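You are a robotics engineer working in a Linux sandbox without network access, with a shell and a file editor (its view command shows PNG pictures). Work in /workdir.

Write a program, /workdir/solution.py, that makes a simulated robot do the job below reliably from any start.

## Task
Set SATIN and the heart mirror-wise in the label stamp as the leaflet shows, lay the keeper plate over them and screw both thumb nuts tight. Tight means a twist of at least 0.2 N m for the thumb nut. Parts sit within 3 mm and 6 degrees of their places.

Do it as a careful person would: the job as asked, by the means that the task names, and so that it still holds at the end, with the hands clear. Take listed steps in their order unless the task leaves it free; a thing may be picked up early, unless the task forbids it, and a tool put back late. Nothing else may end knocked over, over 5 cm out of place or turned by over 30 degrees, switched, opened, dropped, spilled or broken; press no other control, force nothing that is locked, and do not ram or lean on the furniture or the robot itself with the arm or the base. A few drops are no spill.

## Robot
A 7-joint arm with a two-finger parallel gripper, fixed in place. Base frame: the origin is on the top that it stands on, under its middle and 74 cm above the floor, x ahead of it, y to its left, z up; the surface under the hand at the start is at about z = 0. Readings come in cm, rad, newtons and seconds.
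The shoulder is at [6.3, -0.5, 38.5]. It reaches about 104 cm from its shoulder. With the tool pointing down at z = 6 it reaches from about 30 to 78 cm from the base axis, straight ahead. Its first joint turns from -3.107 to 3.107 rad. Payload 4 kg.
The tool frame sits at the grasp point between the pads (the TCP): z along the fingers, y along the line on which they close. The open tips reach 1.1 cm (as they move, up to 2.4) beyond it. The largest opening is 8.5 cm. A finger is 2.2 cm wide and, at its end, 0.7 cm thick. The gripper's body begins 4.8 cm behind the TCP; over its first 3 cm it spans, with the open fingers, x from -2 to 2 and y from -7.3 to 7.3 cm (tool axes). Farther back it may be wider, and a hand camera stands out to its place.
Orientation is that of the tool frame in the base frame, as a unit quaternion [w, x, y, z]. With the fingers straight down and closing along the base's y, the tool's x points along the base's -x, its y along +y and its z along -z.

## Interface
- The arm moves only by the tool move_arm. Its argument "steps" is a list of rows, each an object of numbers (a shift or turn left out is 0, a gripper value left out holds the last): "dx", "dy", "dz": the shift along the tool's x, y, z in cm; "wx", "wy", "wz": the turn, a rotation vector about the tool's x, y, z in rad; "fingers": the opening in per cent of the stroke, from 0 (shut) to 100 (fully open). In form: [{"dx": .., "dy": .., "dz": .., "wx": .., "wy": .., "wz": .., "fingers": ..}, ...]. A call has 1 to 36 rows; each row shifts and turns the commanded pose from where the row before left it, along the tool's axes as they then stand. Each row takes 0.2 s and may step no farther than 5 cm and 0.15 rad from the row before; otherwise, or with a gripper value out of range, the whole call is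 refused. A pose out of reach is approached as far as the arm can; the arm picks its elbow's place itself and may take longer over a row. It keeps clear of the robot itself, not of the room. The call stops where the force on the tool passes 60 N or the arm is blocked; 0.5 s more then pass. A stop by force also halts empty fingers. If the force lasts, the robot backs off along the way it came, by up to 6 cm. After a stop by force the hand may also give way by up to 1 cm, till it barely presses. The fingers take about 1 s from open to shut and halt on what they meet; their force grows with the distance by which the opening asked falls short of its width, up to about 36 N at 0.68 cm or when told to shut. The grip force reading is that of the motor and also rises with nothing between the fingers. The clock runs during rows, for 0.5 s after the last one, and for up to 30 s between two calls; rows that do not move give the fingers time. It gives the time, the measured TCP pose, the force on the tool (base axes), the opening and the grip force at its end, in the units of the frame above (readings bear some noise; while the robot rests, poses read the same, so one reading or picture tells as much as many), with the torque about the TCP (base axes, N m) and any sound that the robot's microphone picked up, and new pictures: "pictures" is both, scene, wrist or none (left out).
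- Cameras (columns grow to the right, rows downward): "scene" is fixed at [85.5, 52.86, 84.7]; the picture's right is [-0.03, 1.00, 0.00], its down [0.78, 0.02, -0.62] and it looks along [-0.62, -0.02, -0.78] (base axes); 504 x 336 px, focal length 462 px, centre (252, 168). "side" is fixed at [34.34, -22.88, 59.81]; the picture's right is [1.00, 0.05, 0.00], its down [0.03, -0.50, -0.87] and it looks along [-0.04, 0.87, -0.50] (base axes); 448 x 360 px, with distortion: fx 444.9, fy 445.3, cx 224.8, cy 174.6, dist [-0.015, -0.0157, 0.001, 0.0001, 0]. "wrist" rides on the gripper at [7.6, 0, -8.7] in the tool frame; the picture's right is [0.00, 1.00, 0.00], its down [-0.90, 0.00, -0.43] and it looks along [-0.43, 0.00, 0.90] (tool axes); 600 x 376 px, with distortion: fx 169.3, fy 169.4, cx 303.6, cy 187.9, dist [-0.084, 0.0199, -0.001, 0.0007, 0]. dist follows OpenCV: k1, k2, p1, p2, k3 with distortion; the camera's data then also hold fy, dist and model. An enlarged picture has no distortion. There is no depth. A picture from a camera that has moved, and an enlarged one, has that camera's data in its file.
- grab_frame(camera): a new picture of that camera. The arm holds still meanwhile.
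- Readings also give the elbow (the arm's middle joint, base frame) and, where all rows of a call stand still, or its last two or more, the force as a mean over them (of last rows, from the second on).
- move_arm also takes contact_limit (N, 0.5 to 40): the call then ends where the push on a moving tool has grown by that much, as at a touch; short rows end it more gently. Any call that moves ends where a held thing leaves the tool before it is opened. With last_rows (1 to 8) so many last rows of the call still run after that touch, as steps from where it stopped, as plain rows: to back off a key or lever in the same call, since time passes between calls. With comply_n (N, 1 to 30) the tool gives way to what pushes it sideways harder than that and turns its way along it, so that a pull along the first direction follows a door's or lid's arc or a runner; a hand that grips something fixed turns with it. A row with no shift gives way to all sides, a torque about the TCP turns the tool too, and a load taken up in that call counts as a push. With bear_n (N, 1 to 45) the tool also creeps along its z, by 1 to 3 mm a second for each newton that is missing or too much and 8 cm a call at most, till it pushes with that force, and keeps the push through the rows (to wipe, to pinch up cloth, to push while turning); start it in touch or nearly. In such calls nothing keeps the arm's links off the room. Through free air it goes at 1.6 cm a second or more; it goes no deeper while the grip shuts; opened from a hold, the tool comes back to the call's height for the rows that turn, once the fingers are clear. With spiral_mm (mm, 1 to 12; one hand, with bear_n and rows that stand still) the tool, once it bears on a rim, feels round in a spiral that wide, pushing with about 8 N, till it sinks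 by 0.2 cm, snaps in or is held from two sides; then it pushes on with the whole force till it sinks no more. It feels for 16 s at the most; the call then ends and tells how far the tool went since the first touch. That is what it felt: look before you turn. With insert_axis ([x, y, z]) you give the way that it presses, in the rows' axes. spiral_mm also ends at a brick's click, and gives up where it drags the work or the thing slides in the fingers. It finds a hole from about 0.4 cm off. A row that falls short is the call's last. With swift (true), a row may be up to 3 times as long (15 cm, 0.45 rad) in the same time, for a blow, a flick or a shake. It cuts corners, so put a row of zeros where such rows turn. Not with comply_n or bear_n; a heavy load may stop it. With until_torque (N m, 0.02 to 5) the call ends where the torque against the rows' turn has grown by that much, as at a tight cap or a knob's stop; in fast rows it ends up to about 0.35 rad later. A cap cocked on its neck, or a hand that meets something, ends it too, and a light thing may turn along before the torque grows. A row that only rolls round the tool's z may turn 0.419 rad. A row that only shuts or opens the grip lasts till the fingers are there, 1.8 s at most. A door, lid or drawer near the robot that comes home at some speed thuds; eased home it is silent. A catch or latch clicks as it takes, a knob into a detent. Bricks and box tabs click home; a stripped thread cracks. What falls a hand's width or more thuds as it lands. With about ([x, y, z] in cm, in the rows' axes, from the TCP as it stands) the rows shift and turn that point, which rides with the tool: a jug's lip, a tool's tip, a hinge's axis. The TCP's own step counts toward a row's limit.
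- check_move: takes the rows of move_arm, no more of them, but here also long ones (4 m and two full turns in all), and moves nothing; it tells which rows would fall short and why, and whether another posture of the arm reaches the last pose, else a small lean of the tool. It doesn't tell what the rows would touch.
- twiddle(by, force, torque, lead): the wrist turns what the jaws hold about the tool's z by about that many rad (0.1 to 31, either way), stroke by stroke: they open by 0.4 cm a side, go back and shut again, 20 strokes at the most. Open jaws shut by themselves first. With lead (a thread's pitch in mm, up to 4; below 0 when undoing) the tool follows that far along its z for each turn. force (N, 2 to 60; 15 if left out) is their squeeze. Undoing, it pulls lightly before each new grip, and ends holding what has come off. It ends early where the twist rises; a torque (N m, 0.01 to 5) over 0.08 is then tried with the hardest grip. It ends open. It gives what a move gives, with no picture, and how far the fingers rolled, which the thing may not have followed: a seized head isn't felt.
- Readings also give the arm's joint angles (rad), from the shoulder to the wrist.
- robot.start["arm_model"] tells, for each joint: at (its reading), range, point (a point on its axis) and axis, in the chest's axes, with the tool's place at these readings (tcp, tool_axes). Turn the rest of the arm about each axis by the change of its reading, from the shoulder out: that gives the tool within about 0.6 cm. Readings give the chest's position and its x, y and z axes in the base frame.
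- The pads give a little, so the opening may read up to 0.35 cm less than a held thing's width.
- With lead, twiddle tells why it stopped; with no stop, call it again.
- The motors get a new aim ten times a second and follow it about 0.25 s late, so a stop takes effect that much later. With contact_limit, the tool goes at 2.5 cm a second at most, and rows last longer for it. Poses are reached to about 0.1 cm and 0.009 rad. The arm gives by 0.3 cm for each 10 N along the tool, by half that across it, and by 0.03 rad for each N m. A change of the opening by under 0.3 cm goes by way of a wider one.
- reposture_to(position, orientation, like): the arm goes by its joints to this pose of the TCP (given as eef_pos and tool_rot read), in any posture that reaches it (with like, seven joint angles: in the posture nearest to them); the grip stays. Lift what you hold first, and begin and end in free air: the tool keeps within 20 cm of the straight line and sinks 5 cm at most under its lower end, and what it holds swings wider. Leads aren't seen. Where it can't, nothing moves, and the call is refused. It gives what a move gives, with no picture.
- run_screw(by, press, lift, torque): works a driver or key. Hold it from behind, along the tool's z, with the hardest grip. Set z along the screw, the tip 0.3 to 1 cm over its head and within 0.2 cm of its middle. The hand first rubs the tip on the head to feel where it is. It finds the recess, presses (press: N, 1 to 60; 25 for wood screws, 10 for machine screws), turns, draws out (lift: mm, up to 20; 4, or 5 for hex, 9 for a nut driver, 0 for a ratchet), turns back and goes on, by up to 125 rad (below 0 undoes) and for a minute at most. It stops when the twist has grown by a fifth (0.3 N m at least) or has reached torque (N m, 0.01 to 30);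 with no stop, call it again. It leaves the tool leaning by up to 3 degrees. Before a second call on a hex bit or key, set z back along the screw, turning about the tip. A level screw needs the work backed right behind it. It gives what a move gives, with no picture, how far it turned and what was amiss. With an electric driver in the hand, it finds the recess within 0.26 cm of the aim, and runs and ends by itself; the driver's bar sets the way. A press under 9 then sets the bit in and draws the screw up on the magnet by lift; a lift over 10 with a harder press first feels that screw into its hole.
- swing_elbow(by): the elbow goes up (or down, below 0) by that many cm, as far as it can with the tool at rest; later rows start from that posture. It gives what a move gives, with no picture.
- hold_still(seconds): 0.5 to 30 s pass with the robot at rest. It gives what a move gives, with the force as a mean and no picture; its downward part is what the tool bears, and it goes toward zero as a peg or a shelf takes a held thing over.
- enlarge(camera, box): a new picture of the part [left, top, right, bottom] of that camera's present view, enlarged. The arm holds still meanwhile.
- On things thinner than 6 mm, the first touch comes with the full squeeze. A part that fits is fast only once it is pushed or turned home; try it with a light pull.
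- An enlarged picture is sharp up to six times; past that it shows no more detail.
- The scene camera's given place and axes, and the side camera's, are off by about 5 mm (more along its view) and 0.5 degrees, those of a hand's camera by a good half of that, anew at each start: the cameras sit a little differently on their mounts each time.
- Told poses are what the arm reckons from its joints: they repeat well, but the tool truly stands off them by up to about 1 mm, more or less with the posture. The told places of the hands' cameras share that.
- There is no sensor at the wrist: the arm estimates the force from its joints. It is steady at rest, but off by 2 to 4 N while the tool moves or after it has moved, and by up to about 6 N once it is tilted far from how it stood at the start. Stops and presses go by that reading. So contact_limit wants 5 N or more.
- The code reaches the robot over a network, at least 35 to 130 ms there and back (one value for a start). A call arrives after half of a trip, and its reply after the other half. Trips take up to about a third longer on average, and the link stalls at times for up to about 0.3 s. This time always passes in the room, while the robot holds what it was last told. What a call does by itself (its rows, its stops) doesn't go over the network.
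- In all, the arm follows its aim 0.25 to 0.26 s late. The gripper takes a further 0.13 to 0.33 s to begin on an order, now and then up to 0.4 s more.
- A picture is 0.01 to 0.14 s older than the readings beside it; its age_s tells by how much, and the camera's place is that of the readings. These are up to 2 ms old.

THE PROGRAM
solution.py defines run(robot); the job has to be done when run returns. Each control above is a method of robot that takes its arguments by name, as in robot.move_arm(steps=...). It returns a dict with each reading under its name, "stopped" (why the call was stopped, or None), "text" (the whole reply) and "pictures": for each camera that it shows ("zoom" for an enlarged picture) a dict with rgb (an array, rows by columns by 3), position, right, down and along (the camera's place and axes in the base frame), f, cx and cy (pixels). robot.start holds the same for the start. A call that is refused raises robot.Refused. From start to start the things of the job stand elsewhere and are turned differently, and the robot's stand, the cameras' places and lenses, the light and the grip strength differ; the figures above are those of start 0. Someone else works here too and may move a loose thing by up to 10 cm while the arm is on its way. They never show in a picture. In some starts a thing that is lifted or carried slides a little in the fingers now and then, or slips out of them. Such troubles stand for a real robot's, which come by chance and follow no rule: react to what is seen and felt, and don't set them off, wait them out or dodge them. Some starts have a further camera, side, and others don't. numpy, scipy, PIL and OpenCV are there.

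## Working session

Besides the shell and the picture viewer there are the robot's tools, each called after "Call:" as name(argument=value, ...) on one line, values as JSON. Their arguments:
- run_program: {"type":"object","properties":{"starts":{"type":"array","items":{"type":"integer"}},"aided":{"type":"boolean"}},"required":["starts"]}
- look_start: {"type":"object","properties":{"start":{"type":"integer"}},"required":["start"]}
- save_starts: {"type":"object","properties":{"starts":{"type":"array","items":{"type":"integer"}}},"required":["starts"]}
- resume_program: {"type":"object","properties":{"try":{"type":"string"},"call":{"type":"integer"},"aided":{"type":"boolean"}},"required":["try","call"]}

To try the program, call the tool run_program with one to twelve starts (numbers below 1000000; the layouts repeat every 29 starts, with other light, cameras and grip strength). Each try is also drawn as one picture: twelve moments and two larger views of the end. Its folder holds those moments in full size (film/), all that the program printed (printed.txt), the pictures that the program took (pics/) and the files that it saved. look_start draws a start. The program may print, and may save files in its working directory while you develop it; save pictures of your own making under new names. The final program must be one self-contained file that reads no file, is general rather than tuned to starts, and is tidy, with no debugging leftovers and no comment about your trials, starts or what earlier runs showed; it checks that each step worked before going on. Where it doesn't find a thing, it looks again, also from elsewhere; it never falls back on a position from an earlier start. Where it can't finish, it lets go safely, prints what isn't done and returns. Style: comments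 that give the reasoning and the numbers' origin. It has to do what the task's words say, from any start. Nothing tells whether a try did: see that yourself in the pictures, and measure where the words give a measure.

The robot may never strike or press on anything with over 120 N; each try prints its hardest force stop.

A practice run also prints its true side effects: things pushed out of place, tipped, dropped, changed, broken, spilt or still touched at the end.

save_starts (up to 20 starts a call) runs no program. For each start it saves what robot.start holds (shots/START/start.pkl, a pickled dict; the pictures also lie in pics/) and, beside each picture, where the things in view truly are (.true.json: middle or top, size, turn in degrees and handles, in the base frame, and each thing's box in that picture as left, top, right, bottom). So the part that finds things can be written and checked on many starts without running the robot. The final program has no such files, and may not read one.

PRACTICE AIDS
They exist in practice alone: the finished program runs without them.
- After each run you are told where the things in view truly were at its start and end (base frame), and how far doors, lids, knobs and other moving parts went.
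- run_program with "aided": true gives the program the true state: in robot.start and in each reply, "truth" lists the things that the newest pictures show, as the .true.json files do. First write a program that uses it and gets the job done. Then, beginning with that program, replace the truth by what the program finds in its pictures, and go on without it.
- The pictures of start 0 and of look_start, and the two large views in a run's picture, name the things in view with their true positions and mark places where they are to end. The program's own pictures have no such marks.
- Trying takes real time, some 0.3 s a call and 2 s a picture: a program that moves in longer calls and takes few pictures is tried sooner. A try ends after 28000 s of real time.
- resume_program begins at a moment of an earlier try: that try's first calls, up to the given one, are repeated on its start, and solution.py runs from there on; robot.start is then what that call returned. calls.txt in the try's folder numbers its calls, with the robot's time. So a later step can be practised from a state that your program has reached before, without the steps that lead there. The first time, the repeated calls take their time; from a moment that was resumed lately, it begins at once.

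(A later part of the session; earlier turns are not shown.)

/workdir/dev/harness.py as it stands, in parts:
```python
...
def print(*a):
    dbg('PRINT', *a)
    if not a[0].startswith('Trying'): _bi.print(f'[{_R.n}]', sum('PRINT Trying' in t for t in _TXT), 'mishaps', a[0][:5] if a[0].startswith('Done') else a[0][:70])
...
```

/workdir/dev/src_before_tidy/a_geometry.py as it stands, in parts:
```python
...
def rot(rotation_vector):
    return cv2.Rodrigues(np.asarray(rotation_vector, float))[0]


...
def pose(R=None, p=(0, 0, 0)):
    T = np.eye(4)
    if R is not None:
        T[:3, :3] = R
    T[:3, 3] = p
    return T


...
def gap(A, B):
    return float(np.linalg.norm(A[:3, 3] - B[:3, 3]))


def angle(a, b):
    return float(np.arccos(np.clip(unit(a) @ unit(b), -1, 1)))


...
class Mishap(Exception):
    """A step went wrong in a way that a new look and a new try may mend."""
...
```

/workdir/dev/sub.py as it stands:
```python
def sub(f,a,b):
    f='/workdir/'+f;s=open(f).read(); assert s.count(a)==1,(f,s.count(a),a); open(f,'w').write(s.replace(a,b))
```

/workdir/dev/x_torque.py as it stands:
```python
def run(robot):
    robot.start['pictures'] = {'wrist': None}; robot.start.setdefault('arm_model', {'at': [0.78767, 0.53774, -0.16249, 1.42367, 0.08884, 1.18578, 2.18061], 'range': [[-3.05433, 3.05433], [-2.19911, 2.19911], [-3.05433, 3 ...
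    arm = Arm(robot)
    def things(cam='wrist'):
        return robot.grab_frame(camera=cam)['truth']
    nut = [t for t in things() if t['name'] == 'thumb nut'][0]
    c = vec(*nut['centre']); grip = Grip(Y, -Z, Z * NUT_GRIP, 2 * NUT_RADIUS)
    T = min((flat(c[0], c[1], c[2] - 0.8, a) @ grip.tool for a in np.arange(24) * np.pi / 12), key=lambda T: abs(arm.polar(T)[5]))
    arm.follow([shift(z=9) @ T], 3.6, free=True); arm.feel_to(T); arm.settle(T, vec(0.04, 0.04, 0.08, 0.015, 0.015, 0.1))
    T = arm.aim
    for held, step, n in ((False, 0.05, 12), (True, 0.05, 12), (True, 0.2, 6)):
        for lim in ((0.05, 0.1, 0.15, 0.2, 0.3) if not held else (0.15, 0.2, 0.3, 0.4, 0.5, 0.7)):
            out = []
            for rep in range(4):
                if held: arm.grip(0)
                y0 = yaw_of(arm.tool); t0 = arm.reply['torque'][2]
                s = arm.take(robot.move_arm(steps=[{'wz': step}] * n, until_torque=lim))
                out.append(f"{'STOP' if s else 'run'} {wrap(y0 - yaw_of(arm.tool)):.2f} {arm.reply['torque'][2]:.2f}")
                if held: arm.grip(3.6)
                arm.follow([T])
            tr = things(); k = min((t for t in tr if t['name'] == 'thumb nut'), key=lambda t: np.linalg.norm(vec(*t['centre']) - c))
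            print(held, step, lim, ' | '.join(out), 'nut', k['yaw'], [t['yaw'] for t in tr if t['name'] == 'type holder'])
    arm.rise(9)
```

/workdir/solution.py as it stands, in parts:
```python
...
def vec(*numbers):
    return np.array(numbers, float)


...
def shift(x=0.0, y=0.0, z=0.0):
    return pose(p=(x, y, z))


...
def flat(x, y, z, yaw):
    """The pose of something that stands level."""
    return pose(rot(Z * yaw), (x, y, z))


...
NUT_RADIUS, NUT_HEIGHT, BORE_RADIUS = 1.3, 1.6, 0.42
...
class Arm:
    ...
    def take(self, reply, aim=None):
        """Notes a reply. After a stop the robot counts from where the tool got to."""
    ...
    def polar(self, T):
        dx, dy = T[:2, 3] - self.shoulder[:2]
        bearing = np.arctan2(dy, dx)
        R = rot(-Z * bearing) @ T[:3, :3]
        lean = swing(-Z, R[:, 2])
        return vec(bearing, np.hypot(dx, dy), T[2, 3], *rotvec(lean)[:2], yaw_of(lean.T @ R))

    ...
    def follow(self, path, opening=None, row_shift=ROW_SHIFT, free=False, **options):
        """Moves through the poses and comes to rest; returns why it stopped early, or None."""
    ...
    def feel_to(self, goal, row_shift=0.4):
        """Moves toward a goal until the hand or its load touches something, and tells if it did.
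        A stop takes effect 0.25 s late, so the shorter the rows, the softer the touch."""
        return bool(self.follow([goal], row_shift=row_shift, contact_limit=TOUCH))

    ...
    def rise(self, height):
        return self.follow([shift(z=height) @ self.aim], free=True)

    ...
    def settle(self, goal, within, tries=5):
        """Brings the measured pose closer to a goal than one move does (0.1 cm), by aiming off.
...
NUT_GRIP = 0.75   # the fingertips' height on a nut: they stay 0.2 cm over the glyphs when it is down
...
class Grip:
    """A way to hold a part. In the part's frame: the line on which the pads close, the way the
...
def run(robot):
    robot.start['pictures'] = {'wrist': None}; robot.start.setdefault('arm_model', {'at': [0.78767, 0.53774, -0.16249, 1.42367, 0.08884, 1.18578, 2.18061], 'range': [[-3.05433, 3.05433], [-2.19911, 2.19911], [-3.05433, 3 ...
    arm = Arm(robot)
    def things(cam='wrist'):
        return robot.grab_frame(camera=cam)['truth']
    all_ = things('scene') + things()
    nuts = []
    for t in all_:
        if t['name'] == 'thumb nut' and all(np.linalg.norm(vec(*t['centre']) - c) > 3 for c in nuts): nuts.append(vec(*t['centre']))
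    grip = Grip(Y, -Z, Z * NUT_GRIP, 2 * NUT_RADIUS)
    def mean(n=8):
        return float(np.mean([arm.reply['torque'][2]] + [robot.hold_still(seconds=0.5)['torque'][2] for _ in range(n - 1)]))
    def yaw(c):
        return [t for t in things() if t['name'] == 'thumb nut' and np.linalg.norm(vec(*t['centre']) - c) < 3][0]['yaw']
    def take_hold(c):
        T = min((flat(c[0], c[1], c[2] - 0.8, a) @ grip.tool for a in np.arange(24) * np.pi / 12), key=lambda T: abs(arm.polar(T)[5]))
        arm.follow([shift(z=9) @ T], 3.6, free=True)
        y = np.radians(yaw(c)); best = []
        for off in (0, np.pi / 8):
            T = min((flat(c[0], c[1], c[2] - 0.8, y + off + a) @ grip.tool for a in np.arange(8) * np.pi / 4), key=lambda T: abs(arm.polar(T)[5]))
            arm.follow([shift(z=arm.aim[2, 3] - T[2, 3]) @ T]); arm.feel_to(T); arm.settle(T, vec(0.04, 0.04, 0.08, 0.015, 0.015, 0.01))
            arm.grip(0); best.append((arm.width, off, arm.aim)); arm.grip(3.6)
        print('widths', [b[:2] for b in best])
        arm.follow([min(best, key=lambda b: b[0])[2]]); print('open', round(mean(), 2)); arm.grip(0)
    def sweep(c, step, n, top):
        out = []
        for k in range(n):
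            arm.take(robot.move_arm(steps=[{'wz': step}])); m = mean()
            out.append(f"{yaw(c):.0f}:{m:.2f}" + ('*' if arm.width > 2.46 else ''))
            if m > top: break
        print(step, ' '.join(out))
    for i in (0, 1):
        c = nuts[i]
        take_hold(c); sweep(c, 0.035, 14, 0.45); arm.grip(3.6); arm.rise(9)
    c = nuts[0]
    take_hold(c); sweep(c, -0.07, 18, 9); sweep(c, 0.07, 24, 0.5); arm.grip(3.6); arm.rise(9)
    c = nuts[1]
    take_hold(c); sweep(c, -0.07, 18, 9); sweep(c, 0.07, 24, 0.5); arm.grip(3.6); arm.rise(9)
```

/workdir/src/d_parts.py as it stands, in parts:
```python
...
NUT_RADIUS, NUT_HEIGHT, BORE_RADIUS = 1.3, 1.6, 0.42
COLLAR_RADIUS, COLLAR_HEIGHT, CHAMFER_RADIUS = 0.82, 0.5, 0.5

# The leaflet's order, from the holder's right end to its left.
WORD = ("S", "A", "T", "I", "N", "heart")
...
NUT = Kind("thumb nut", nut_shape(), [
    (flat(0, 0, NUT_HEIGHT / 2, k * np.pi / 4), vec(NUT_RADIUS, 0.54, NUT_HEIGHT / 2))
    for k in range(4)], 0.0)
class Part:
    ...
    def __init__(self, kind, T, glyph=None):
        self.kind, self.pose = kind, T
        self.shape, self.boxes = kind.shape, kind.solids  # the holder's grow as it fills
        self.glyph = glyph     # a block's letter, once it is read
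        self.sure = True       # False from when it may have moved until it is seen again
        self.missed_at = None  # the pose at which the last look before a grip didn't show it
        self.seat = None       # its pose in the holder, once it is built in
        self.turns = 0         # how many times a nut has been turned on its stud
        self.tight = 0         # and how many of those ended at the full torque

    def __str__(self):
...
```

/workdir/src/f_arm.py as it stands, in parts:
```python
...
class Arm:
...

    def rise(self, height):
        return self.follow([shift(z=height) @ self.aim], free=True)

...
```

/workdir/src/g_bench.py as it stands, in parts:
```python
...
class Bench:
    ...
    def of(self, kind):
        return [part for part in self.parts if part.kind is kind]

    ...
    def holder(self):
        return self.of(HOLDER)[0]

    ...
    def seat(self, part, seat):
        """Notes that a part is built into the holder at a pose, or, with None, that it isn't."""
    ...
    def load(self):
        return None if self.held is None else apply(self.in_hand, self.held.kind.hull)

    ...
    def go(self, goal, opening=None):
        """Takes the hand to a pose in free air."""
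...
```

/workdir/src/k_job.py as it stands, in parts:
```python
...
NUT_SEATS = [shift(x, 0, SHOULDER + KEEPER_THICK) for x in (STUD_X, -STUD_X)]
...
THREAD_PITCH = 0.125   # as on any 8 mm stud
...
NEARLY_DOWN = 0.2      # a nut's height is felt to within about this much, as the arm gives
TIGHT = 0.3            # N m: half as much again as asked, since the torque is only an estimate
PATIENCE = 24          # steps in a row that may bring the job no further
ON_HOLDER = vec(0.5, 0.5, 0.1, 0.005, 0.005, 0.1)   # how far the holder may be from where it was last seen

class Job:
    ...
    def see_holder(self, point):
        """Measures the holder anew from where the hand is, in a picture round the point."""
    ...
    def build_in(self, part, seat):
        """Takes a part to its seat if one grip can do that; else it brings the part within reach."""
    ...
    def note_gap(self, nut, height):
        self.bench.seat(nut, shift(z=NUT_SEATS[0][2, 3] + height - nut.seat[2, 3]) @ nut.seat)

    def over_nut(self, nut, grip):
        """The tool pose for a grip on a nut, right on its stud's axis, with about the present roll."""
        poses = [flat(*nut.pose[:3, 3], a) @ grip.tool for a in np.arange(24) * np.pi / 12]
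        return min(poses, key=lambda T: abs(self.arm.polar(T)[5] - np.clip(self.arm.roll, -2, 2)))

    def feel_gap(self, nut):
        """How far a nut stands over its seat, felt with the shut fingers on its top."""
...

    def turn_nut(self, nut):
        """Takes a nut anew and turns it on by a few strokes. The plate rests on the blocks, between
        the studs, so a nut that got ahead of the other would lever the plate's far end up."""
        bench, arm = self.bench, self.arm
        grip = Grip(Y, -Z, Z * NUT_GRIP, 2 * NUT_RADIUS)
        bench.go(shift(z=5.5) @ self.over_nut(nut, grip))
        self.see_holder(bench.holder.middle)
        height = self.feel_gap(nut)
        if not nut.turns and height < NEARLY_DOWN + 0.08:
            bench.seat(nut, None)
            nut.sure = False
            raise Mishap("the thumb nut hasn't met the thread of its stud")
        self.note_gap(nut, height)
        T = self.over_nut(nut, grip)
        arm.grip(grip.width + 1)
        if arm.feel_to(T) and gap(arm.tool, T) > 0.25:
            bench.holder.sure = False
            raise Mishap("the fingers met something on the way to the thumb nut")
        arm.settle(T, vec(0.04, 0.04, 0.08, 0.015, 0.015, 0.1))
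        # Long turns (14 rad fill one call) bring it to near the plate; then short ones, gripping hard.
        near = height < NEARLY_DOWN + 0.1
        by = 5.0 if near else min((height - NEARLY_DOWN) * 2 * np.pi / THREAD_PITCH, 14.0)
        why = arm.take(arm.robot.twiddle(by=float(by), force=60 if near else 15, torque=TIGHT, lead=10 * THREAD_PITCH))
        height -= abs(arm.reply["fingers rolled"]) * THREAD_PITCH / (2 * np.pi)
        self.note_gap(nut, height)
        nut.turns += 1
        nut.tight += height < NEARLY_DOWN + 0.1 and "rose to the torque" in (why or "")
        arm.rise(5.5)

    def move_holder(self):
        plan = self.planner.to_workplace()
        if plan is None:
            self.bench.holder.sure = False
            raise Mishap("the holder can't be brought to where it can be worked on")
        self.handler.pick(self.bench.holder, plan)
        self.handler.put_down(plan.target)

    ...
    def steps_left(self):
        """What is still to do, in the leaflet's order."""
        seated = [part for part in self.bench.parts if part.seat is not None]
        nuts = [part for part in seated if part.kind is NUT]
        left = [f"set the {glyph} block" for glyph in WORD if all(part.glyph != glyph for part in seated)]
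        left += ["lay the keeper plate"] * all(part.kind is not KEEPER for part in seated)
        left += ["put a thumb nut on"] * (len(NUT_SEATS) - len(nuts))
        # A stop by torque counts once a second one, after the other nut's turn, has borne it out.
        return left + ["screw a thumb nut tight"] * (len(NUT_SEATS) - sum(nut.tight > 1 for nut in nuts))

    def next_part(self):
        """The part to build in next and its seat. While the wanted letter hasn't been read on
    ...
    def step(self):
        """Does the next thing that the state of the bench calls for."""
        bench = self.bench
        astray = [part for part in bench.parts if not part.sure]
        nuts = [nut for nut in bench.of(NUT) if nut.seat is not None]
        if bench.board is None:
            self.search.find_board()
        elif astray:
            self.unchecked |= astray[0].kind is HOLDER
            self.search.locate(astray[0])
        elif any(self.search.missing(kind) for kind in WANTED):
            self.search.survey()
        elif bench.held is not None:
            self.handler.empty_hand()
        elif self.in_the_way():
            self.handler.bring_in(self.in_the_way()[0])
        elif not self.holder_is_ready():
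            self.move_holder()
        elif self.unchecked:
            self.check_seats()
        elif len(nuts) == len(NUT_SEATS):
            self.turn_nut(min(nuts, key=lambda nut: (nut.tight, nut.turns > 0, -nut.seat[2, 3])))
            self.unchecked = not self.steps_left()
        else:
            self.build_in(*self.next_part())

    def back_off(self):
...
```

Call:
resume_program(try="039_start1", call=426, aided=true)

```text
start 1: the program ran to its end; ended at 1970 s after 987 calls; force stops 0; side effects: none; picture: runs/042_start1/film.png
truly, at the start (base frame, cm): type holder middle [34.8, 7.4, 3.8], turned 136.0 degrees; letter s block middle [61.3, 33.7, 2.7], turned -162.0 degrees; letter a block middle [45.5, -1.5, 2.7], turned 133.0 degrees; letter t block middle [60.5, 10.1, 2.7], turned -94.0 degrees; letter i block middle [71.7, 32.3, 2.7], turned -26.0 degrees; letter n block middle [39.6, 16.1, 2.7], turned 41.0 degrees; heart block middle [64.3, 19.2, 2.7], turned 82.0 degrees; keeper plate middle [38.5, -13.1, 2.7], turned -135.0 degrees; thumb nut middle [46.8, -13.9, 2.0], turned 31.0 degrees; thumb nut middle [45.0, 9.8, 2.0], turned -46.0 degrees; stamp leaflet middle [70.6, -16.9, 14.5], turned -135.0 degrees; stamp kit board middle [57.6, -3.9, 1.2], turned -135.0 degrees
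truly, at the end (base frame, cm): type holder middle [53.9, 0.2, 3.9], turned 136.0 degrees; letter s block middle [51.0, 3.0, 4.3], turned 136.0 degrees; letter a block middle [52.1, 1.9, 4.3], turned 136.0 degrees; letter t block middle [53.3, 0.8, 4.3], turned 136.0 degrees; letter i block middle [54.4, -0.3, 4.3], turned -44.0 degrees; letter n block middle [55.6, -1.4, 4.3], turned -44.0 degrees; heart block middle [56.7, -2.6, 4.3], turned 136.0 degrees; keeper plate middle [53.8, 0.3, 5.0], turned 135.0 degrees; thumb nut middle [58.7, -4.5, 6.1], turned 24.0 degrees; thumb nut middle [49.1, 4.9, 6.1], turned -31.0 degrees; stamp kit board middle [57.6, -3.9, 1.2], turned -135.0 degrees; stamp leaflet middle [70.6, -16.9, 14.5], turned -135.0 degrees
widths [(2.6, 0), (2.4, 0.39269908169872414)]
open -0.1
0.035 14:0.27 14:0.38 14:0.35* 14:0.41* 14:0.31* 14:0.15* 13:0.14* 13:0.19* 13:0.20* 13:0.10* 13:0.21* 13:0.03* 13:0.09* 13:0.17*
widths [(2.6, 0), (2.4, 0.39269908169872414)]
open 0.05
0.035 -25:0.13 -27:0.00 -29:0.05 -31:0.08 -31:0.47
widths [(2.6, 0), (2.4, 0.39269908169872414)]
open -0.18
-0.07 14:-0.42 15:-0.38* 16:-0.20* 17:-0.18* 17:-0.20* 17:-0.14* 17:0.08* 17:0.20* 17:0.27* 17:0.18* 17:0.38* 17:0.05 18:-0.26 19:-0.27* 20:-0.13* 20:-0.18* 21:-0.17* 21:-0.17*
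0.07 21:-0.25* 22:-0.21* 22:-0.13* 23:-0.08 22:0.37 22:0.38* 22:0.33* 22:0.21* 22:0.08* 22:-0.10* 22:-0.09* 22:-0.14* 23:-0.24* 24:-0.30* 24:-0.21 24:0.14 23:0.17* 23:0.23* 23:0.14* 23:0.24* 23:0.11* 23:0.10* 23:0.05* 24:0.07*
widths [(2.6, 0), (2.4, 0.39269908169872414)]
open -0.02
-0.07 -26:0.00 -22:-0.11 -18:0.11 -14:-0.05 -10:0.06 -6:0.04 -2:0.01 2:0.11 6:-0.01 10:0.05 14:0.06 18:0.07 22:-0.07 26:-0.03 30:0.04 34:-0.09 38:-0.20 42:-0.14
0.07 38:0.11 34:-0.07 30:0.06 26:0.15 22:0.02 18:0.08 14:0.02 10:-0.08 6:0.04 3:0.15 -2:0.09 -6:-0.00 -10:0.05 -14:0.19 -18:-0.01 -21:0.07 -26:0.16 -30:0.02 -31:0.52
```

```bash
cd /workdir && cat > dev/nuttrace.py <<'EOF'
import json, sys, re, numpy as np
for d in sys.argv[1:]:
    print(d)
    pics = json.load(open(f'runs/{d}/pics.txt'))
    ev = []
    for l in open(f'runs/{d}/log.txt'):
        if ' twiddle ' in l:
            n = int(l.split()[0]); by = float(re.search(r"'by': ([-0-9.]+)", l)[1]); e = json.loads(re.search(r'eef_pos=(\[[^]]*\])', l)[1])
            ev.append((n, 'tw', by, e, re.search(r'stopped=(.*?) joint', l)[1][:30], float(re.search(r'clock=([0-9.]+)', l)[1])))
    first = ev[0][0]
    ref = [t['centre'] for t in pics[-1]['truth'] if t['name'] == 'thumb nut']
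    for p in pics[::-1]:
        ref = [t['centre'] for t in (p['truth'] or []) if t['name'] == 'thumb nut']
        if len(ref) == 2: break
    for p in pics:
        if p['n'] > first - 12 and p['truth']: ev.append((p['n'], 'pic', p['truth']))
    which = lambda c: int(np.argmin([np.linalg.norm(np.subtract(c[:2], r[:2])) for r in ref]))
    last = None
    for e in sorted(ev, key=lambda e: e[0]):
        if e[1] == 'tw': print(f'   {e[0]} t={e[5]:.0f} twiddle nut{which(e[3])} by {e[2]:.1f} {e[4]}')
        else:
            s = sorted((which(t['centre']), t['yaw'], t['foot_top_z'][0]) for t in e[2] if t['name'] == 'thumb nut'), [(t['yaw'], t['tilt'], t['foot_top_z']) for t in e[2] if t['name'] == 'keeper plate']
            if s != last: print(e[0], *s)
            last = s
EOF
python3 dev/nuttrace.py 039_start1 039_start6 039_start23 039_start10
```

```text
039_start1
296 [(0, 56.0, 6.0), (1, -30.0, 6.0)] [(136.0, 0, [4.8, 5.3])]
   305 t=506 twiddle nut1 by 14.0 None
308 [(0, 56.0, 6.0), (1, -105.0, 5.8)] [(136.0, 0, [4.8, 5.3])]
   315 t=582 twiddle nut0 by 14.0 None
318 [(0, -15.0, 5.8), (1, -105.0, 5.8)] [(136.0, 0, [4.8, 5.3])]
   330 t=660 twiddle nut0 by 12.9 None
333 [(0, -28.0, 5.5), (1, -105.0, 5.8)] [(136.0, 0, [4.8, 5.3])]
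   340 t=720 twiddle nut1 by 9.0 None
343 [(0, -28.0, 5.5), (1, 98.0, 5.6)] [(136.0, 0, [4.8, 5.3])]
   350 t=756 twiddle nut0 by 5.0 None
353 [(0, 51.0, 5.4), (1, 98.0, 5.6)] [(136.0, 0, [4.8, 5.3])]
   361 t=805 twiddle nut1 by 5.0 None
364 [(0, 51.0, 5.4), (1, 172.0, 5.5)] [(136.0, 0, [4.8, 5.3])]
   371 t=840 twiddle nut1 by 5.0 None
374 [(0, 51.0, 5.4), (1, -114.0, 5.4)] [(136.0, 0, [4.8, 5.3])]
   381 t=888 twiddle nut0 by 5.0 None
384 [(0, 123.0, 5.3), (1, -114.0, 5.4)] [(136.0, 0, [4.8, 5.3])]
   391 t=918 twiddle nut0 by 5.0 the twist at the wrist rose to
394 [(0, 14.0, 5.3), (1, -114.0, 5.4)] [(136.0, 0, [4.8, 5.4])]
   403 t=971 twiddle nut1 by 5.0 the twist at the wrist rose to
406 [(0, 14.0, 5.3), (1, -12.0, 5.3)] [(135.0, 0, [4.8, 5.3])]
   413 t=1000 twiddle nut1 by 5.0 the twist at the wrist rose to
416 [(0, 14.0, 5.3), (1, -23.0, 5.3)] [(135.0, 0, [4.8, 5.3])]
   423 t=1028 twiddle nut0 by 5.0 the twist at the wrist rose to
456 [(0, 14.0, 5.3), (1, -30.0, 5.3)] [(135.0, 0, [4.8, 5.3])]
482 [(0, 14.0, 5.3), (1, -31.0, 5.3)] [(135.0, 0, [4.8, 5.3])]
039_start6
290 [(0, 7.0, 6.0), (1, 97.0, 6.0)] [(-135.0, 0, [4.8, 5.3])]
   300 t=508 twiddle nut0 by 13.0 None
303 [(0, -21.0, 5.8), (1, 97.0, 6.0)] [(-135.0, 0, [4.8, 5.3])]
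   313 t=586 twiddle nut1 by 14.0 None
316 [(0, -21.0, 5.8), (1, 12.0, 5.8)] [(-135.0, 0, [4.8, 5.3])]
   327 t=638 twiddle nut1 by 5.0 None
330 [(0, -21.0, 5.8), (1, 85.0, 5.7)] [(-135.0, 0, [4.8, 5.3])]
   342 t=680 twiddle nut0 by 5.0 None
345 [(0, 53.0, 5.7), (1, 85.0, 5.7)] [(-135.0, 0, [4.8, 5.3])]
   353 t=728 twiddle nut1 by 5.0 None
356 [(0, 53.0, 5.7), (1, 156.0, 5.6)] [(-135.0, 0, [4.8, 5.3])]
   366 t=766 twiddle nut1 by 5.0 None
369 [(0, 53.0, 5.7), (1, -130.0, 5.5)] [(-135.0, 0, [4.8, 5.3])]
   377 t=814 twiddle nut0 by 5.0 None
380 [(0, 127.0, 5.6), (1, -130.0, 5.5)] [(-135.0, 0, [4.8, 5.3])]
   388 t=851 twiddle nut0 by 5.0 None
391 [(0, -159.0, 5.5), (1, -130.0, 5.5)] [(-135.0, 0, [4.8, 5.3])]
   398 t=898 twiddle nut1 by 5.0 None
401 [(0, -159.0, 5.5), (1, -57.0, 5.4)] [(-135.0, 0, [4.8, 5.3])]
   408 t=934 twiddle nut0 by 5.0 None
411 [(0, -85.0, 5.4), (1, -57.0, 5.4)] [(-135.0, 0, [4.8, 5.3])]
   420 t=982 twiddle nut1 by 5.0 the twist at the wrist rose to
423 [(0, -85.0, 5.4), (1, 36.0, 5.3)] [(-135.0, 0, [4.8, 5.4])]
   431 t=1032 twiddle nut0 by 5.0 the twist at the wrist rose to
434 [(0, 32.0, 5.3), (1, 36.0, 5.3)] [(-136.0, 0, [4.8, 5.3])]
   441 t=1090 twiddle nut1 by 5.0 None
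   451 t=1117 twiddle nut0 by 5.0 the twist at the wrist rose to
454 [(0, 24.0, 5.3), (1, 36.0, 5.3)] [(-136.0, 0, [4.8, 5.3])]
   461 t=1169 twiddle nut1 by 5.0 the twist at the wrist rose to
515 [(0, 22.0, 5.3), (1, 36.0, 5.3)] [(-136.0, 0, [4.8, 5.3])]
550 [(0, 20.0, 5.3), (1, 36.0, 5.3)] [(-136.0, 0, [4.8, 5.3])]
039_start23
314 [(0, -158.0, 6.0), (1, 46.0, 6.0)] [(97.0, 0, [4.8, 5.3])]
   321 t=613 twiddle nut1 by 14.0 None
324 [(0, -158.0, 6.0), (1, -43.0, 5.8)] [(97.0, 0, [4.8, 5.3])]
   332 t=688 twiddle nut0 by 14.0 None
335 [(0, 119.0, 5.8), (1, -43.0, 5.8)] [(97.0, 0, [4.8, 5.3])]
   347 t=765 twiddle nut1 by 11.3 None
350 [(0, 119.0, 5.8), (1, 35.0, 5.5)] [(97.0, 0, [4.8, 5.3])]
   357 t=841 twiddle nut0 by 14.0 None
360 [(0, 46.0, 5.5), (1, 35.0, 5.5)] [(97.0, 0, [4.8, 5.3])]
   367 t=888 twiddle nut0 by 5.0 None
370 [(0, 119.0, 5.4), (1, 35.0, 5.5)] [(97.0, 0, [4.8, 5.3])]
   377 t=924 twiddle nut1 by 5.0 None
380 [(0, 119.0, 5.4), (1, 110.0, 5.4)] [(97.0, 0, [4.8, 5.3])]
   388 t=972 twiddle nut0 by 5.0 None
391 [(0, -173.0, 5.3), (1, 110.0, 5.4)] [(97.0, 1, [4.7, 5.5])]
   403 t=1013 twiddle nut1 by 5.0 None
406 [(0, -173.0, 5.3), (1, -176.0, 5.3)] [(96.0, 0, [4.8, 5.4])]
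   414 t=1042 twiddle nut0 by 5.0 the twist at the wrist rose to
417 [(0, -178.0, 5.3), (1, -176.0, 5.3)] [(96.0, 0, [4.8, 5.4])]
   425 t=1088 twiddle nut1 by 5.0 the twist at the wrist rose to
428 [(0, -178.0, 5.3), (1, 34.0, 5.3)] [(96.0, 0, [4.8, 5.3])]
   435 t=1118 twiddle nut0 by 5.0 the twist at the wrist rose to
   445 t=1144 twiddle nut1 by 5.0 the twist at the wrist rose to
448 [(0, -178.0, 5.3), (1, 28.0, 5.3)] [(96.0, 0, [4.8, 5.3])]
473 [(0, -178.0, 5.3), (1, 27.0, 5.3)] [(96.0, 0, [4.8, 5.3])]
517 [(0, -178.0, 5.3), (1, 26.0, 5.3)] [(96.0, 0, [4.8, 5.3])]
039_start10
285 [(0, 46.0, 6.0), (1, -90.0, 6.0)] [(83.0, 0, [4.8, 5.3])]
   293 t=531 twiddle nut0 by 14.0 None
296 [(0, -30.0, 5.8), (1, -90.0, 6.0)] [(83.0, 0, [4.8, 5.3])]
   307 t=610 twiddle nut1 by 14.0 None
310 [(0, -30.0, 5.8), (1, -171.0, 5.8)] [(83.0, 0, [4.8, 5.3])]
   317 t=674 twiddle nut1 by 10.9 None
320 [(0, -30.0, 5.8), (1, -63.0, 5.6)] [(83.0, 0, [4.8, 5.3])]
   327 t=749 twiddle nut0 by 12.8 None
330 [(0, -50.0, 5.5), (1, -63.0, 5.6)] [(83.0, 0, [4.8, 5.3])]
   337 t=797 twiddle nut0 by 5.0 None
340 [(0, 25.0, 5.4), (1, -63.0, 5.6)] [(83.0, 0, [4.8, 5.3])]
   347 t=834 twiddle nut1 by 5.0 None
350 [(0, 25.0, 5.4), (1, 11.0, 5.5)] [(83.0, 0, [4.8, 5.3])]
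   357 t=882 twiddle nut1 by 5.0 None
360 [(0, 25.0, 5.4), (1, 96.0, 5.4)] [(83.0, 0, [4.8, 5.3])]
   368 t=920 twiddle nut0 by 5.0 None
371 [(0, 112.0, 5.3), (1, 96.0, 5.4)] [(83.0, 0, [4.8, 5.3])]
   378 t=962 twiddle nut0 by 5.0 the twist at the wrist rose to
381 [(0, 30.0, 5.3), (1, 96.0, 5.4)] [(83.0, 0, [4.8, 5.4])]
   388 t=1009 twiddle nut1 by 5.0 the twist at the wrist rose to
391 [(0, 30.0, 5.3), (1, -106.0, 5.3)] [(83.0, 0, [4.8, 5.3])]
   398 t=1067 twiddle nut0 by 5.0 None
401 [(0, 30.0, 5.3), (1, -106.0, 5.3)] [(82.0, 0, [4.8, 5.3])]
   412 t=1125 twiddle nut0 by 5.0 the twist at the wrist rose to
   427 t=1157 twiddle nut1 by 5.0 the twist at the wrist rose to
430 [(0, 30.0, 5.3), (1, -108.0, 5.3)] [(82.0, 0, [4.8, 5.3])]
455 [(0, 30.0, 5.3), (1, -109.0, 5.3)] [(82.0, 0, [4.8, 5.3])]
500 [(0, 30.0, 5.3), (1, -110.0, 5.3)] [(82.0, 0, [4.8, 5.3])]
```

```bash
cd /workdir && python3 - <<'EOF'
s = open('dev/x_torque.py').read()
head = s[:s.index("    nut = [t for t in things()")]
head += '''    all_ = things('scene') + things()
    nuts = []
    for t in all_:
        if t['name'] == 'thumb nut' and all(np.linalg.norm(vec(*t['centre']) - c) > 3 for c in nuts): nuts.append(vec(*t['centre']))
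    nuts.sort(key=lambda c: -c[0] + 0.01 * c[1])
    print(nuts)
    grip = Grip(Y, -Z, Z * NUT_GRIP, 2 * NUT_RADIUS)
    def mean(n=4):
        return float(np.mean([arm.reply['torque'][2]] + [robot.hold_still(seconds=0.5)['torque'][2] for _ in range(n - 1)]))
    def true(c):
        return [t for t in things() if t['name'] == 'thumb nut' and np.linalg.norm(vec(*t['centre']) - c) < 3][0]
    def yaw(c):
        return true(c)['yaw']
    def over(c, lead=0.0):
        T = min((flat(c[0], c[1], c[2] - 0.8, a) @ grip.tool for a in np.arange(24) * np.pi / 12), key=lambda T: abs(arm.polar(T)[5]))
        arm.follow([shift(z=9) @ T], 3.6, free=True)
        t = true(c); y = np.radians(t['yaw']); c = t['centre']
        T = min((flat(c[0], c[1], c[2] - 0.8, y + np.pi / 8 - lead + a) @ grip.tool for a in np.arange(8) * np.pi / 4), key=lambda T: abs(arm.polar(T)[5]))
        arm.follow([shift(z=arm.aim[2, 3] - T[2, 3]) @ T]); arm.feel_to(T); arm.settle(T, vec(0.04, 0.04, 0.08, 0.015, 0.015, 0.01))
    def sweep(c, step, n, top=9, reads=4, every=1):
        out = []; t0 = arm.reply['clock']
        for k in range(n):
            arm.take(robot.move_arm(steps=[{'wz': step}])); m = mean(reads)
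            if k % every == every - 1: out.append(f"{yaw(c):.0f}:{m:.2f}:{int(round(arm.width * 100)) % 100}")
            if m > top: break
        print('sweep', step, f"{arm.reply['clock'] - t0:.0f}s", ' '.join(out))
    def twid(c, by, torque, force=60):
        t0 = arm.reply['clock']
        why = arm.take(robot.twiddle(by=by, force=force, torque=torque, lead=1.25))
        print('twiddle', by, torque, f"{arm.reply['clock'] - t0:.0f}s", why, arm.reply['fingers rolled'], arm.reply.get('strokes'), 'yaw', yaw(c))
    def away():
        arm.grip(3.6); arm.rise(9)
'''
open('dev/x_nuthead.py', 'w').write(head)
open('dev/x_t4.py', 'w').write('''
    over(nuts[1]); twid(nuts[1], 7.0, 0.3); print(arm.reply['text']); away()
    over(nuts[1]); arm.grip(0); sweep(nuts[1], 0.035, 8); away()
    over(nuts[0]); twid(nuts[0], 5.0, 0.3); away()
    over(nuts[0]); arm.grip(0); sweep(nuts[0], 0.035, 30, 0.45); away()
    over(nuts[1]); arm.grip(0); sweep(nuts[1], 0.035, 8); away()
''')
EOF
cat src/*.py dev/x_nuthead.py dev/x_t4.py > solution.py; python3 -m py_compile solution.py
```

```text
(no output)
```

Call:
resume_program(try="039_start1", call=382, aided=true)

```text
start 1: the program ran to its end; ended at 1197 s after 279 calls; force stops 0; side effects: none; picture: runs/043_start1/film.png
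truly, at the start (base frame, cm): type holder middle [34.8, 7.4, 3.8], turned 136.0 degrees; letter s block middle [61.3, 33.7, 2.7], turned -162.0 degrees; letter a block middle [45.5, -1.5, 2.7], turned 133.0 degrees; letter t block middle [60.5, 10.1, 2.7], turned -94.0 degrees; letter i block middle [71.7, 32.3, 2.7], turned -26.0 degrees; letter n block middle [39.6, 16.1, 2.7], turned 41.0 degrees; heart block middle [64.3, 19.2, 2.7], turned 82.0 degrees; keeper plate middle [38.5, -13.1, 2.7], turned -135.0 degrees; thumb nut middle [46.8, -13.9, 2.0], turned 31.0 degrees; thumb nut middle [45.0, 9.8, 2.0], turned -46.0 degrees; stamp leaflet middle [70.6, -16.9, 14.5], turned -135.0 degrees; stamp kit board middle [57.6, -3.9, 1.2], turned -135.0 degrees
truly, at the end (base frame, cm): type holder middle [53.9, 0.2, 3.9], turned 135.0 degrees; letter s block middle [51.0, 3.0, 4.3], turned 135.0 degrees; letter a block middle [52.1, 1.9, 4.3], turned 135.0 degrees; letter t block middle [53.2, 0.8, 4.3], turned 135.0 degrees; letter i block middle [54.4, -0.4, 4.3], turned -45.0 degrees; letter n block middle [55.5, -1.5, 4.3], turned -45.0 degrees; heart block middle [56.7, -2.6, 4.3], turned 136.0 degrees; keeper plate middle [53.7, 0.2, 5.0], turned 135.0 degrees; thumb nut middle [58.6, -4.5, 6.1], turned 9.0 degrees; thumb nut middle [49.1, 4.9, 6.1], turned -81.0 degrees; stamp kit board middle [57.6, -3.9, 1.2], turned -135.0 degrees; stamp leaflet middle [70.6, -16.9, 14.5], turned -135.0 degrees
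[array([58.7, -4.4,  6.1]), array([49.1,  4.9,  6.2])]
twiddle 7.0 0.3 33s the twist at the wrist rose to the torque asked for 5.48 4 yaw -70.0
clock: 930.5
eef_pos: [49.15, 4.87, 8.5]
tool_rot: [-0.002, -0.693, 0.721, -0.001]
force: [-0.1, -1.5, 0.1]
mean force: [0.03, -1.33, 0.17]
torque: [0.04, 0.01, -0.04]
grip_width: 3.72
grasp_force: 0.1
joint angles: [0.386, 0.826, 0.403, 1.916, -0.606, 0.524, -1.173]
elbow: [35.01, 11.09, 66.9]
chest position: [0.02, 0.01, 38.48]
chest axes: [[1.0, 0.0, 0.0], [0.0, 1.0, 0.0], [0.0, 0.0, 1.0]]
fingers rolled: 5.48
strokes: 4
stopped: the twist at the wrist rose to the torque asked for
sweep 0.035 28s -71:0.25:40 -72:0.27:40 -74:0.25:45 -75:0.45:45 -77:0.63:45 -78:0.53:45 -79:0.55:48 -80:0.42:48
twiddle 5.0 0.3 19s the twist at the wrist rose to the torque asked for 1.065 2 yaw 66.0
sweep 0.035 115s 64:0.02:40 63:0.10:40 61:0.24:40 59:0.41:40 57:0.33:40 55:0.24:40 53:0.18:40 51:0.13:40 49:0.15:40 47:0.09:40 45:0.16:40 43:0.19:40 42:0.28:45 40:0.24:45 38:0.25:45 36:0.22:45 34:0.21:45 32:0.23:45 30:0.28:45 28:0.32:45 26:0.33:45 24:0.25:45 23:0.17:45 20:0.31:45 18:0.38:45 16:0.36:45 15:0.28:45 12:0.20:45 11:0.27:45 9:0.33:45
sweep 0.035 28s -80:0.11:40 -81:0.36:45 -81:0.58:48 -81:0.23:48 -81:0.40:52 -81:0.44:52 -81:0.33:57 -81:0.11:57
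```

```bash
cd /workdir && cat > dev/x_t5.py <<'EOF'

    def push(c, angle, rows=5):
        over(c); y0 = yaw(c); arm.grip(0)
        arm.take(robot.move_arm(steps=[{'wz': angle / rows}] * rows)); w = arm.width
        r = [arm.reply['torque'][2]] + [robot.hold_still(seconds=0.5)['torque'][2] for _ in range(5)]
        y1 = yaw(c); arm.grip(3.6); b = mean(3); y2 = yaw(c); arm.rise(9)
        return f"{y0:.0f}>{y1:.0f}>{y2:.0f} T {np.mean(r[:2]):.2f} {np.mean(r[2:]):.2f} open {b:.2f} w {w:.2f}"
    over(nuts[1]); twid(nuts[1], 3.75, 0.3); away()
    for k in range(11):
        print(k, push(nuts[0], 0.26), ' | ', push(nuts[1], 0.26))
    for k in range(2):
        print('back', push(nuts[0], -0.26), ' | ', push(nuts[1], -0.26))
EOF
cat src/*.py dev/x_nuthead.py dev/x_t5.py > solution.py; python3 -m py_compile solution.py
```

```text
(no output)
```

Call:
resume_program(try="039_start1", call=382, aided=true)

```text
start 1: the program ran to its end; ended at 1550 s after 546 calls; force stops 0; side effects: none; picture: runs/044_start1/film.png
truly, at the start (base frame, cm): type holder middle [34.8, 7.4, 3.8], turned 136.0 degrees; letter s block middle [61.3, 33.7, 2.7], turned -162.0 degrees; letter a block middle [45.5, -1.5, 2.7], turned 133.0 degrees; letter t block middle [60.5, 10.1, 2.7], turned -94.0 degrees; letter i block middle [71.7, 32.3, 2.7], turned -26.0 degrees; letter n block middle [39.6, 16.1, 2.7], turned 41.0 degrees; heart block middle [64.3, 19.2, 2.7], turned 82.0 degrees; keeper plate middle [38.5, -13.1, 2.7], turned -135.0 degrees; thumb nut middle [46.8, -13.9, 2.0], turned 31.0 degrees; thumb nut middle [45.0, 9.8, 2.0], turned -46.0 degrees; stamp leaflet middle [70.6, -16.9, 14.5], turned -135.0 degrees; stamp kit board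 middle [57.6, -3.9, 1.2], turned -135.0 degrees
truly, at the end (base frame, cm): type holder middle [53.9, 0.2, 3.9], turned 136.0 degrees; letter s block middle [51.0, 3.0, 4.3], turned 136.0 degrees; letter a block middle [52.1, 1.9, 4.3], turned 136.0 degrees; letter t block middle [53.3, 0.8, 4.3], turned 136.0 degrees; letter i block middle [54.4, -0.3, 4.3], turned -44.0 degrees; letter n block middle [55.6, -1.4, 4.3], turned -44.0 degrees; heart block middle [56.8, -2.5, 4.3], turned 137.0 degrees; keeper plate middle [53.8, 0.2, 5.0], turned 136.0 degrees; thumb nut middle [58.7, -4.4, 6.1], turned -3.0 degrees; thumb nut middle [49.1, 4.9, 6.1], turned -56.0 degrees; stamp kit board middle [57.6, -3.9, 1.2], turned -135.0 degrees; stamp leaflet middle [70.6, -16.9, 14.5], turned -135.0 degrees
[array([58.7, -4.4,  6.1]), array([49.1,  4.9,  6.2])]
twiddle 3.75 0.3 22s None 3.752 3 yaw 31.0
0 123>108>108 T 0.00 -0.01 open -0.04 w 2.40  |  31>17>17 T -0.10 -0.09 open -0.05 w 2.40
1 108>93>94 T 0.12 0.11 open 0.09 w 2.40  |  17>2>2 T 0.08 0.08 open 0.06 w 2.40
2 94>79>79 T 0.14 0.12 open 0.16 w 2.40  |  2>-13>-13 T 0.06 0.03 open 0.06 w 2.40
3 79>64>64 T 0.04 -0.01 open -0.05 w 2.40  |  -13>-28>-28 T 0.14 0.12 open 0.06 w 2.40
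4 64>49>49 T 0.04 0.00 open -0.04 w 2.40  |  -28>-43>-43 T 0.17 0.01 open 0.02 w 2.40
5 49>35>35 T 0.11 0.02 open 0.03 w 2.40  |  -43>-56>-56 T 0.17 -0.04 open -0.16 w 2.45
6 35>21>21 T 0.12 0.18 open 0.03 w 2.40  |  -56>-57>-57 T 0.43 0.08 open -0.03 w 2.57
7 21>8>8 T 0.11 -0.07 open -0.07 w 2.40  |  -57>-57>-57 T 0.24 0.23 open -0.07 w 2.57
8 8>-5>-5 T 0.45 0.25 open 0.07 w 2.45  |  -57>-57>-57 T 0.48 0.35 open 0.19 w 2.57
9 -5>-18>-18 T 0.47 0.27 open 0.06 w 2.45  |  -57>-58>-58 T 0.39 0.18 open 0.07 w 2.57
10 -18>-30>-30 T 0.28 0.15 open 0.00 w 2.45  |  -58>-58>-58 T 0.22 0.17 open -0.13 w 2.57
back -30>-17>-17 T -0.24 -0.08 open 0.10 w 2.45  |  -58>-57>-57 T -0.16 -0.27 open -0.10 w 2.57
back -17>-3>-3 T -0.22 -0.01 open 0.05 w 2.40  |  -57>-56>-56 T -0.29 -0.37 open -0.03 w 2.57
```

```bash
cd /workdir && cp -r src dev/src_v3 && cat dev/sub.py && python3 - <<'EOF'
import sys; sys.path.insert(0, 'dev')
from sub import sub
sub('src/d_parts.py', '''        self.turns = 0         # how many times a nut has been turned on its stud
        self.tight = 0         # and how many of those ended at the full torque
''', '''        self.turns = 0         # how many times a nut has been spun on its stud,
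        self.down = False      # whether that has ended at the full torque,
        self.tight = False     # and whether the nut has then stood firm against slow strokes too
''')
sub('src/d_parts.py', '''COLLAR_RADIUS, COLLAR_HEIGHT, CHAMFER_RADIUS = 0.82, 0.5, 0.5
''', '''COLLAR_RADIUS, COLLAR_HEIGHT, CHAMFER_RADIUS = 0.82, 0.5, 0.5
FLAT = np.pi / 4                     # its rim grips like eight flats: 2.4 cm across them, 2.6 across the corners
''')
sub('src/d_parts.py', '''flat(0, 0, NUT_HEIGHT / 2, k * np.pi / 4)''', '''flat(0, 0, NUT_HEIGHT / 2, k * FLAT)''')
sub('src/f_arm.py', '''    def rise(self, height):
''', '''    def wring(self, by, rows):
        """Rolls the hand in that many rows, so at a pace of the caller's choice."""
        aim = self.aim @ pose(rot(Z * by))
        self.take(self.robot.move_arm(steps=[{"wz": by / rows}] * rows), aim)

    def rise(self, height):
''')
sub('src/k_job.py', '''PATIENCE = 24 ''', '''STROKE = 0.2           # rad: half way from a nut's flats to its corners, as far as the pads drive it well
PATIENCE = 24 ''')
s = open('src/k_job.py').read()
a, b = s.index('    def turn_nut(self, nut):'), s.index('    def move_holder(self):')
s = s[:a] + '''    def see_nut(self, nut):
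        self.bench.go(shift(z=5.5) @ self.over_nut(nut, ROUND_NUT))
        self.see_holder(self.bench.holder.middle)

    def straddle(self, nut):
        """Lowers the open fingers round a nut."""
        arm = self.arm
        T = self.over_nut(nut, ROUND_NUT)
        arm.grip(ROUND_NUT.width + 1)
        if arm.feel_to(T) and gap(arm.tool, T) > 0.25:
            self.bench.holder.sure = False
            raise Mishap("the fingers met something on the way to the thumb nut")
        arm.settle(T, vec(0.04, 0.04, 0.08, 0.015, 0.015, 0.1))

    def spin_nut(self, nut):
        """Takes a nut anew and turns it on by a few strokes. The plate rests on the blocks, between
        the studs, so a nut that got ahead of the other would lever the plate's far end up."""
        arm = self.arm
        self.see_nut(nut)
        height = self.feel_gap(nut)
        if not nut.turns and height < NEARLY_DOWN + 0.08:
            self.bench.seat(nut, None)
            nut.sure = False
            raise Mishap("the thumb nut hasn't met the thread of its stud")
        self.note_gap(nut, height)
        self.straddle(nut)
        # Long turns (14 rad fill one call) bring it to near the plate; then short ones, gripping hard.
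        near = height < NEARLY_DOWN + 0.1
        by = 5.0 if near else min((height - NEARLY_DOWN) * 2 * np.pi / THREAD_PITCH, 14.0)
        why = arm.take(arm.robot.twiddle(by=float(by), force=60 if near else 15, torque=TIGHT, lead=10 * THREAD_PITCH))
        height -= abs(arm.reply["fingers rolled"]) * THREAD_PITCH / (2 * np.pi)
        self.note_gap(nut, height)
        nut.turns += 1
        nut.down = height < NEARLY_DOWN + 0.1 and "rose to the torque" in (why or "")
        arm.rise(5.5)

    def regrip(self, T, roll, opening=0):
        """Takes the nut anew at a roll from the tool pose T, or at the like one that is nearest to T."""
        self.arm.grip(ROUND_NUT.width + 0.6)
        self.arm.follow([T @ pose(rot(Z * ((roll + FLAT / 2) % FLAT - FLAT / 2)))])
        self.arm.grip(opening)

    def off_flats(self):
        """By how much the fingers are rolled off a pair of the nut's flats, as told by their opening."""
        if abs(self.arm.width - ROUND_NUT.width) > 0.4:
            self.bench.holder.sure = False
            raise Mishap("the thumb nut isn't between the fingers")
        return max(FLAT / 2 - np.arccos(min(self.arm.width / ROUND_NUT.width, 1)), 0)

    def find_flats(self, T):
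        """The roll from T at which the pads lie on two flats. The grips are light, so as not to undo the nut."""
        offs = {}
        for roll in np.arange(-2, 3) * FLAT / 5:
            self.regrip(T, roll, ROUND_NUT.width - 0.35)
            offs[roll] = self.off_flats()
        return np.angle(sum(-off * np.exp(2j * np.pi * roll / FLAT) for roll, off in offs.items())) * FLAT / (2 * np.pi)

    def draw_up(self, nut):
        """Tightens a nut until it no longer follows the hardest grip. While it is still pressing the
        plate flat, it resists a quick turn but gives way to a slow one, so the strokes are slow.
        Each starts on the flats, where the squeeze itself acts on a lever of 1 cm: even a grip of
        only 20 N gives 0.2 N m there, and the pads' friction adds about half as much again."""
        arm = self.arm
        self.note_gap(nut, 0)
        self.see_nut(nut)
        self.straddle(nut)
        T = arm.aim
        flats = first = farthest = self.find_flats(T)
        in_vain = 0
        for _ in range(30):
            self.regrip(T, flats)
            arm.wring(STROKE, 25)
            flats += STROKE - self.off_flats()
            # The opening reads in steps of 0.04 cm, which is 0.05 rad.
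            farthest, in_vain = (flats, 0) if flats > farthest + 0.05 else (farthest, in_vain + 1)
            if in_vain == 5:
                break
        # The pads grip best in a brisk stroke.
        self.regrip(T, flats)
        arm.wring(STROKE, 4)
        arm.grip(ROUND_NUT.width + 1)
        arm.rise(5.5)
        if farthest - first > STROKE:   # the plate has sunk, so the other nut may have come loose
            for other in self.bench.of(NUT):
                other.tight = False
        nut.down = nut.tight = in_vain == 5

''' + s[b:]
open('src/k_job.py', 'w').write(s)
sub('src/k_job.py', '''        # A stop by torque counts once a second one, after the other nut's turn, has borne it out.
        return left + ["screw a thumb nut tight"] * (len(NUT_SEATS) - sum(nut.tight > 1 for nut in nuts))
''', '''        return left + ["screw a thumb nut tight"] * (len(NUT_SEATS) - sum(nut.tight for nut in nuts))
''')
sub('src/k_job.py', '''        elif len(nuts) == len(NUT_SEATS):
            self.turn_nut(min(nuts, key=lambda nut: (nut.tight, nut.turns > 0, -nut.seat[2, 3])))
            self.unchecked = not self.steps_left()
        else:
            self.build_in(*self.next_part())
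''', '''        elif len(nuts) < len(NUT_SEATS):
            self.build_in(*self.next_part())
        elif not all(nut.down for nut in nuts):
            self.spin_nut(min(nuts, key=lambda nut: (nut.down, nut.turns > 0, -nut.seat[2, 3])))
        else:
            self.draw_up(min(nuts, key=lambda nut: (nut.tight, gap(nut.pose, self.arm.tool))))
            self.unchecked = not self.steps_left()
''')
sub('src/k_job.py', '''ON_HOLDER = vec(''', '''ROUND_NUT = Grip(Y, -Z, Z * NUT_GRIP, 2 * NUT_RADIUS)
ON_HOLDER = vec(''')
EOF
grep -n "\.turns\|\.tight\|def seat" -r src; grep -n "def seat" -A14 src/g_bench.py; grep -n "^def pose" -A10 src/a_geometry.py;  grep -n "^def gap" -A4 src/a_geometry.py
```

```text
def sub(f,a,b):
    f='/workdir/'+f;s=open(f).read(); assert s.count(a)==1,(f,s.count(a),a); open(f,'w').write(s.replace(a,b))
src/d_parts.py:128:        self.turns = 0         # how many times a nut has been spun on its stud,
src/d_parts.py:130:        self.tight = False     # and whether the nut has then stood firm against slow strokes too
src/i_grips.py:53:def seating_options(part, seat):
src/g_bench.py:33:    def seat(self, part, seat):
src/k_job.py:235:        if not nut.turns and height < NEARLY_DOWN + 0.08:
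src/k_job.py:247:        nut.turns += 1
src/k_job.py:299:                other.tight = False
src/k_job.py:300:        nut.down = nut.tight = in_vain == 5
src/k_job.py:319:        return left + ["screw a thumb nut tight"] * (len(NUT_SEATS) - sum(nut.tight for nut in nuts))
src/k_job.py:375:            self.spin_nut(min(nuts, key=lambda nut: (nut.down, nut.turns > 0, -nut.seat[2, 3])))
src/k_job.py:377:            self.draw_up(min(nuts, key=lambda nut: (nut.tight, gap(nut.pose, self.arm.tool))))
33:    def seat(self, part, seat):
34-        """Notes that a part is built into the holder at a pose, or, with None, that it isn't."""
35-        part.seat, holder = seat, self.holder
36-        inside = [solid for other in self.parts if other.seat is not None
37-                  for solid in moved_boxes(other.seat, other.boxes)]
38-        holder.shape = copy.copy(HOLDER.shape)
39-        holder.shape.boxes, holder.boxes = HOLDER.shape.boxes + inside, HOLDER.solids + inside
40-        # The keeper hides most of the holder, but sits on the studs to 0.05 cm and has crisp edges.
41-        for keeper in self.of(KEEPER):
42-            if keeper.seat is not None:
43-                holder.shape = holder.shape.joined(KEEPER.shape, keeper.seat)
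44-        self.place_holder(holder.pose)
45-
46-    def doubt(self, point, radius):
47-        """Marks the loose parts near a point as having to be looked at anew."""
23:def pose(R=None, p=(0, 0, 0)):
24-    T = np.eye(4)
25-    if R is not None:
26-        T[:3, :3] = R
27-    T[:3, 3] = p
28-    return T
29-
30-
31-def shift(x=0.0, y=0.0, z=0.0):
32-    return pose(p=(x, y, z))
33-
63:def gap(A, B):
64-    return float(np.linalg.norm(A[:3, 3] - B[:3, 3]))
65-
66-
67-def angle(a, b):
```

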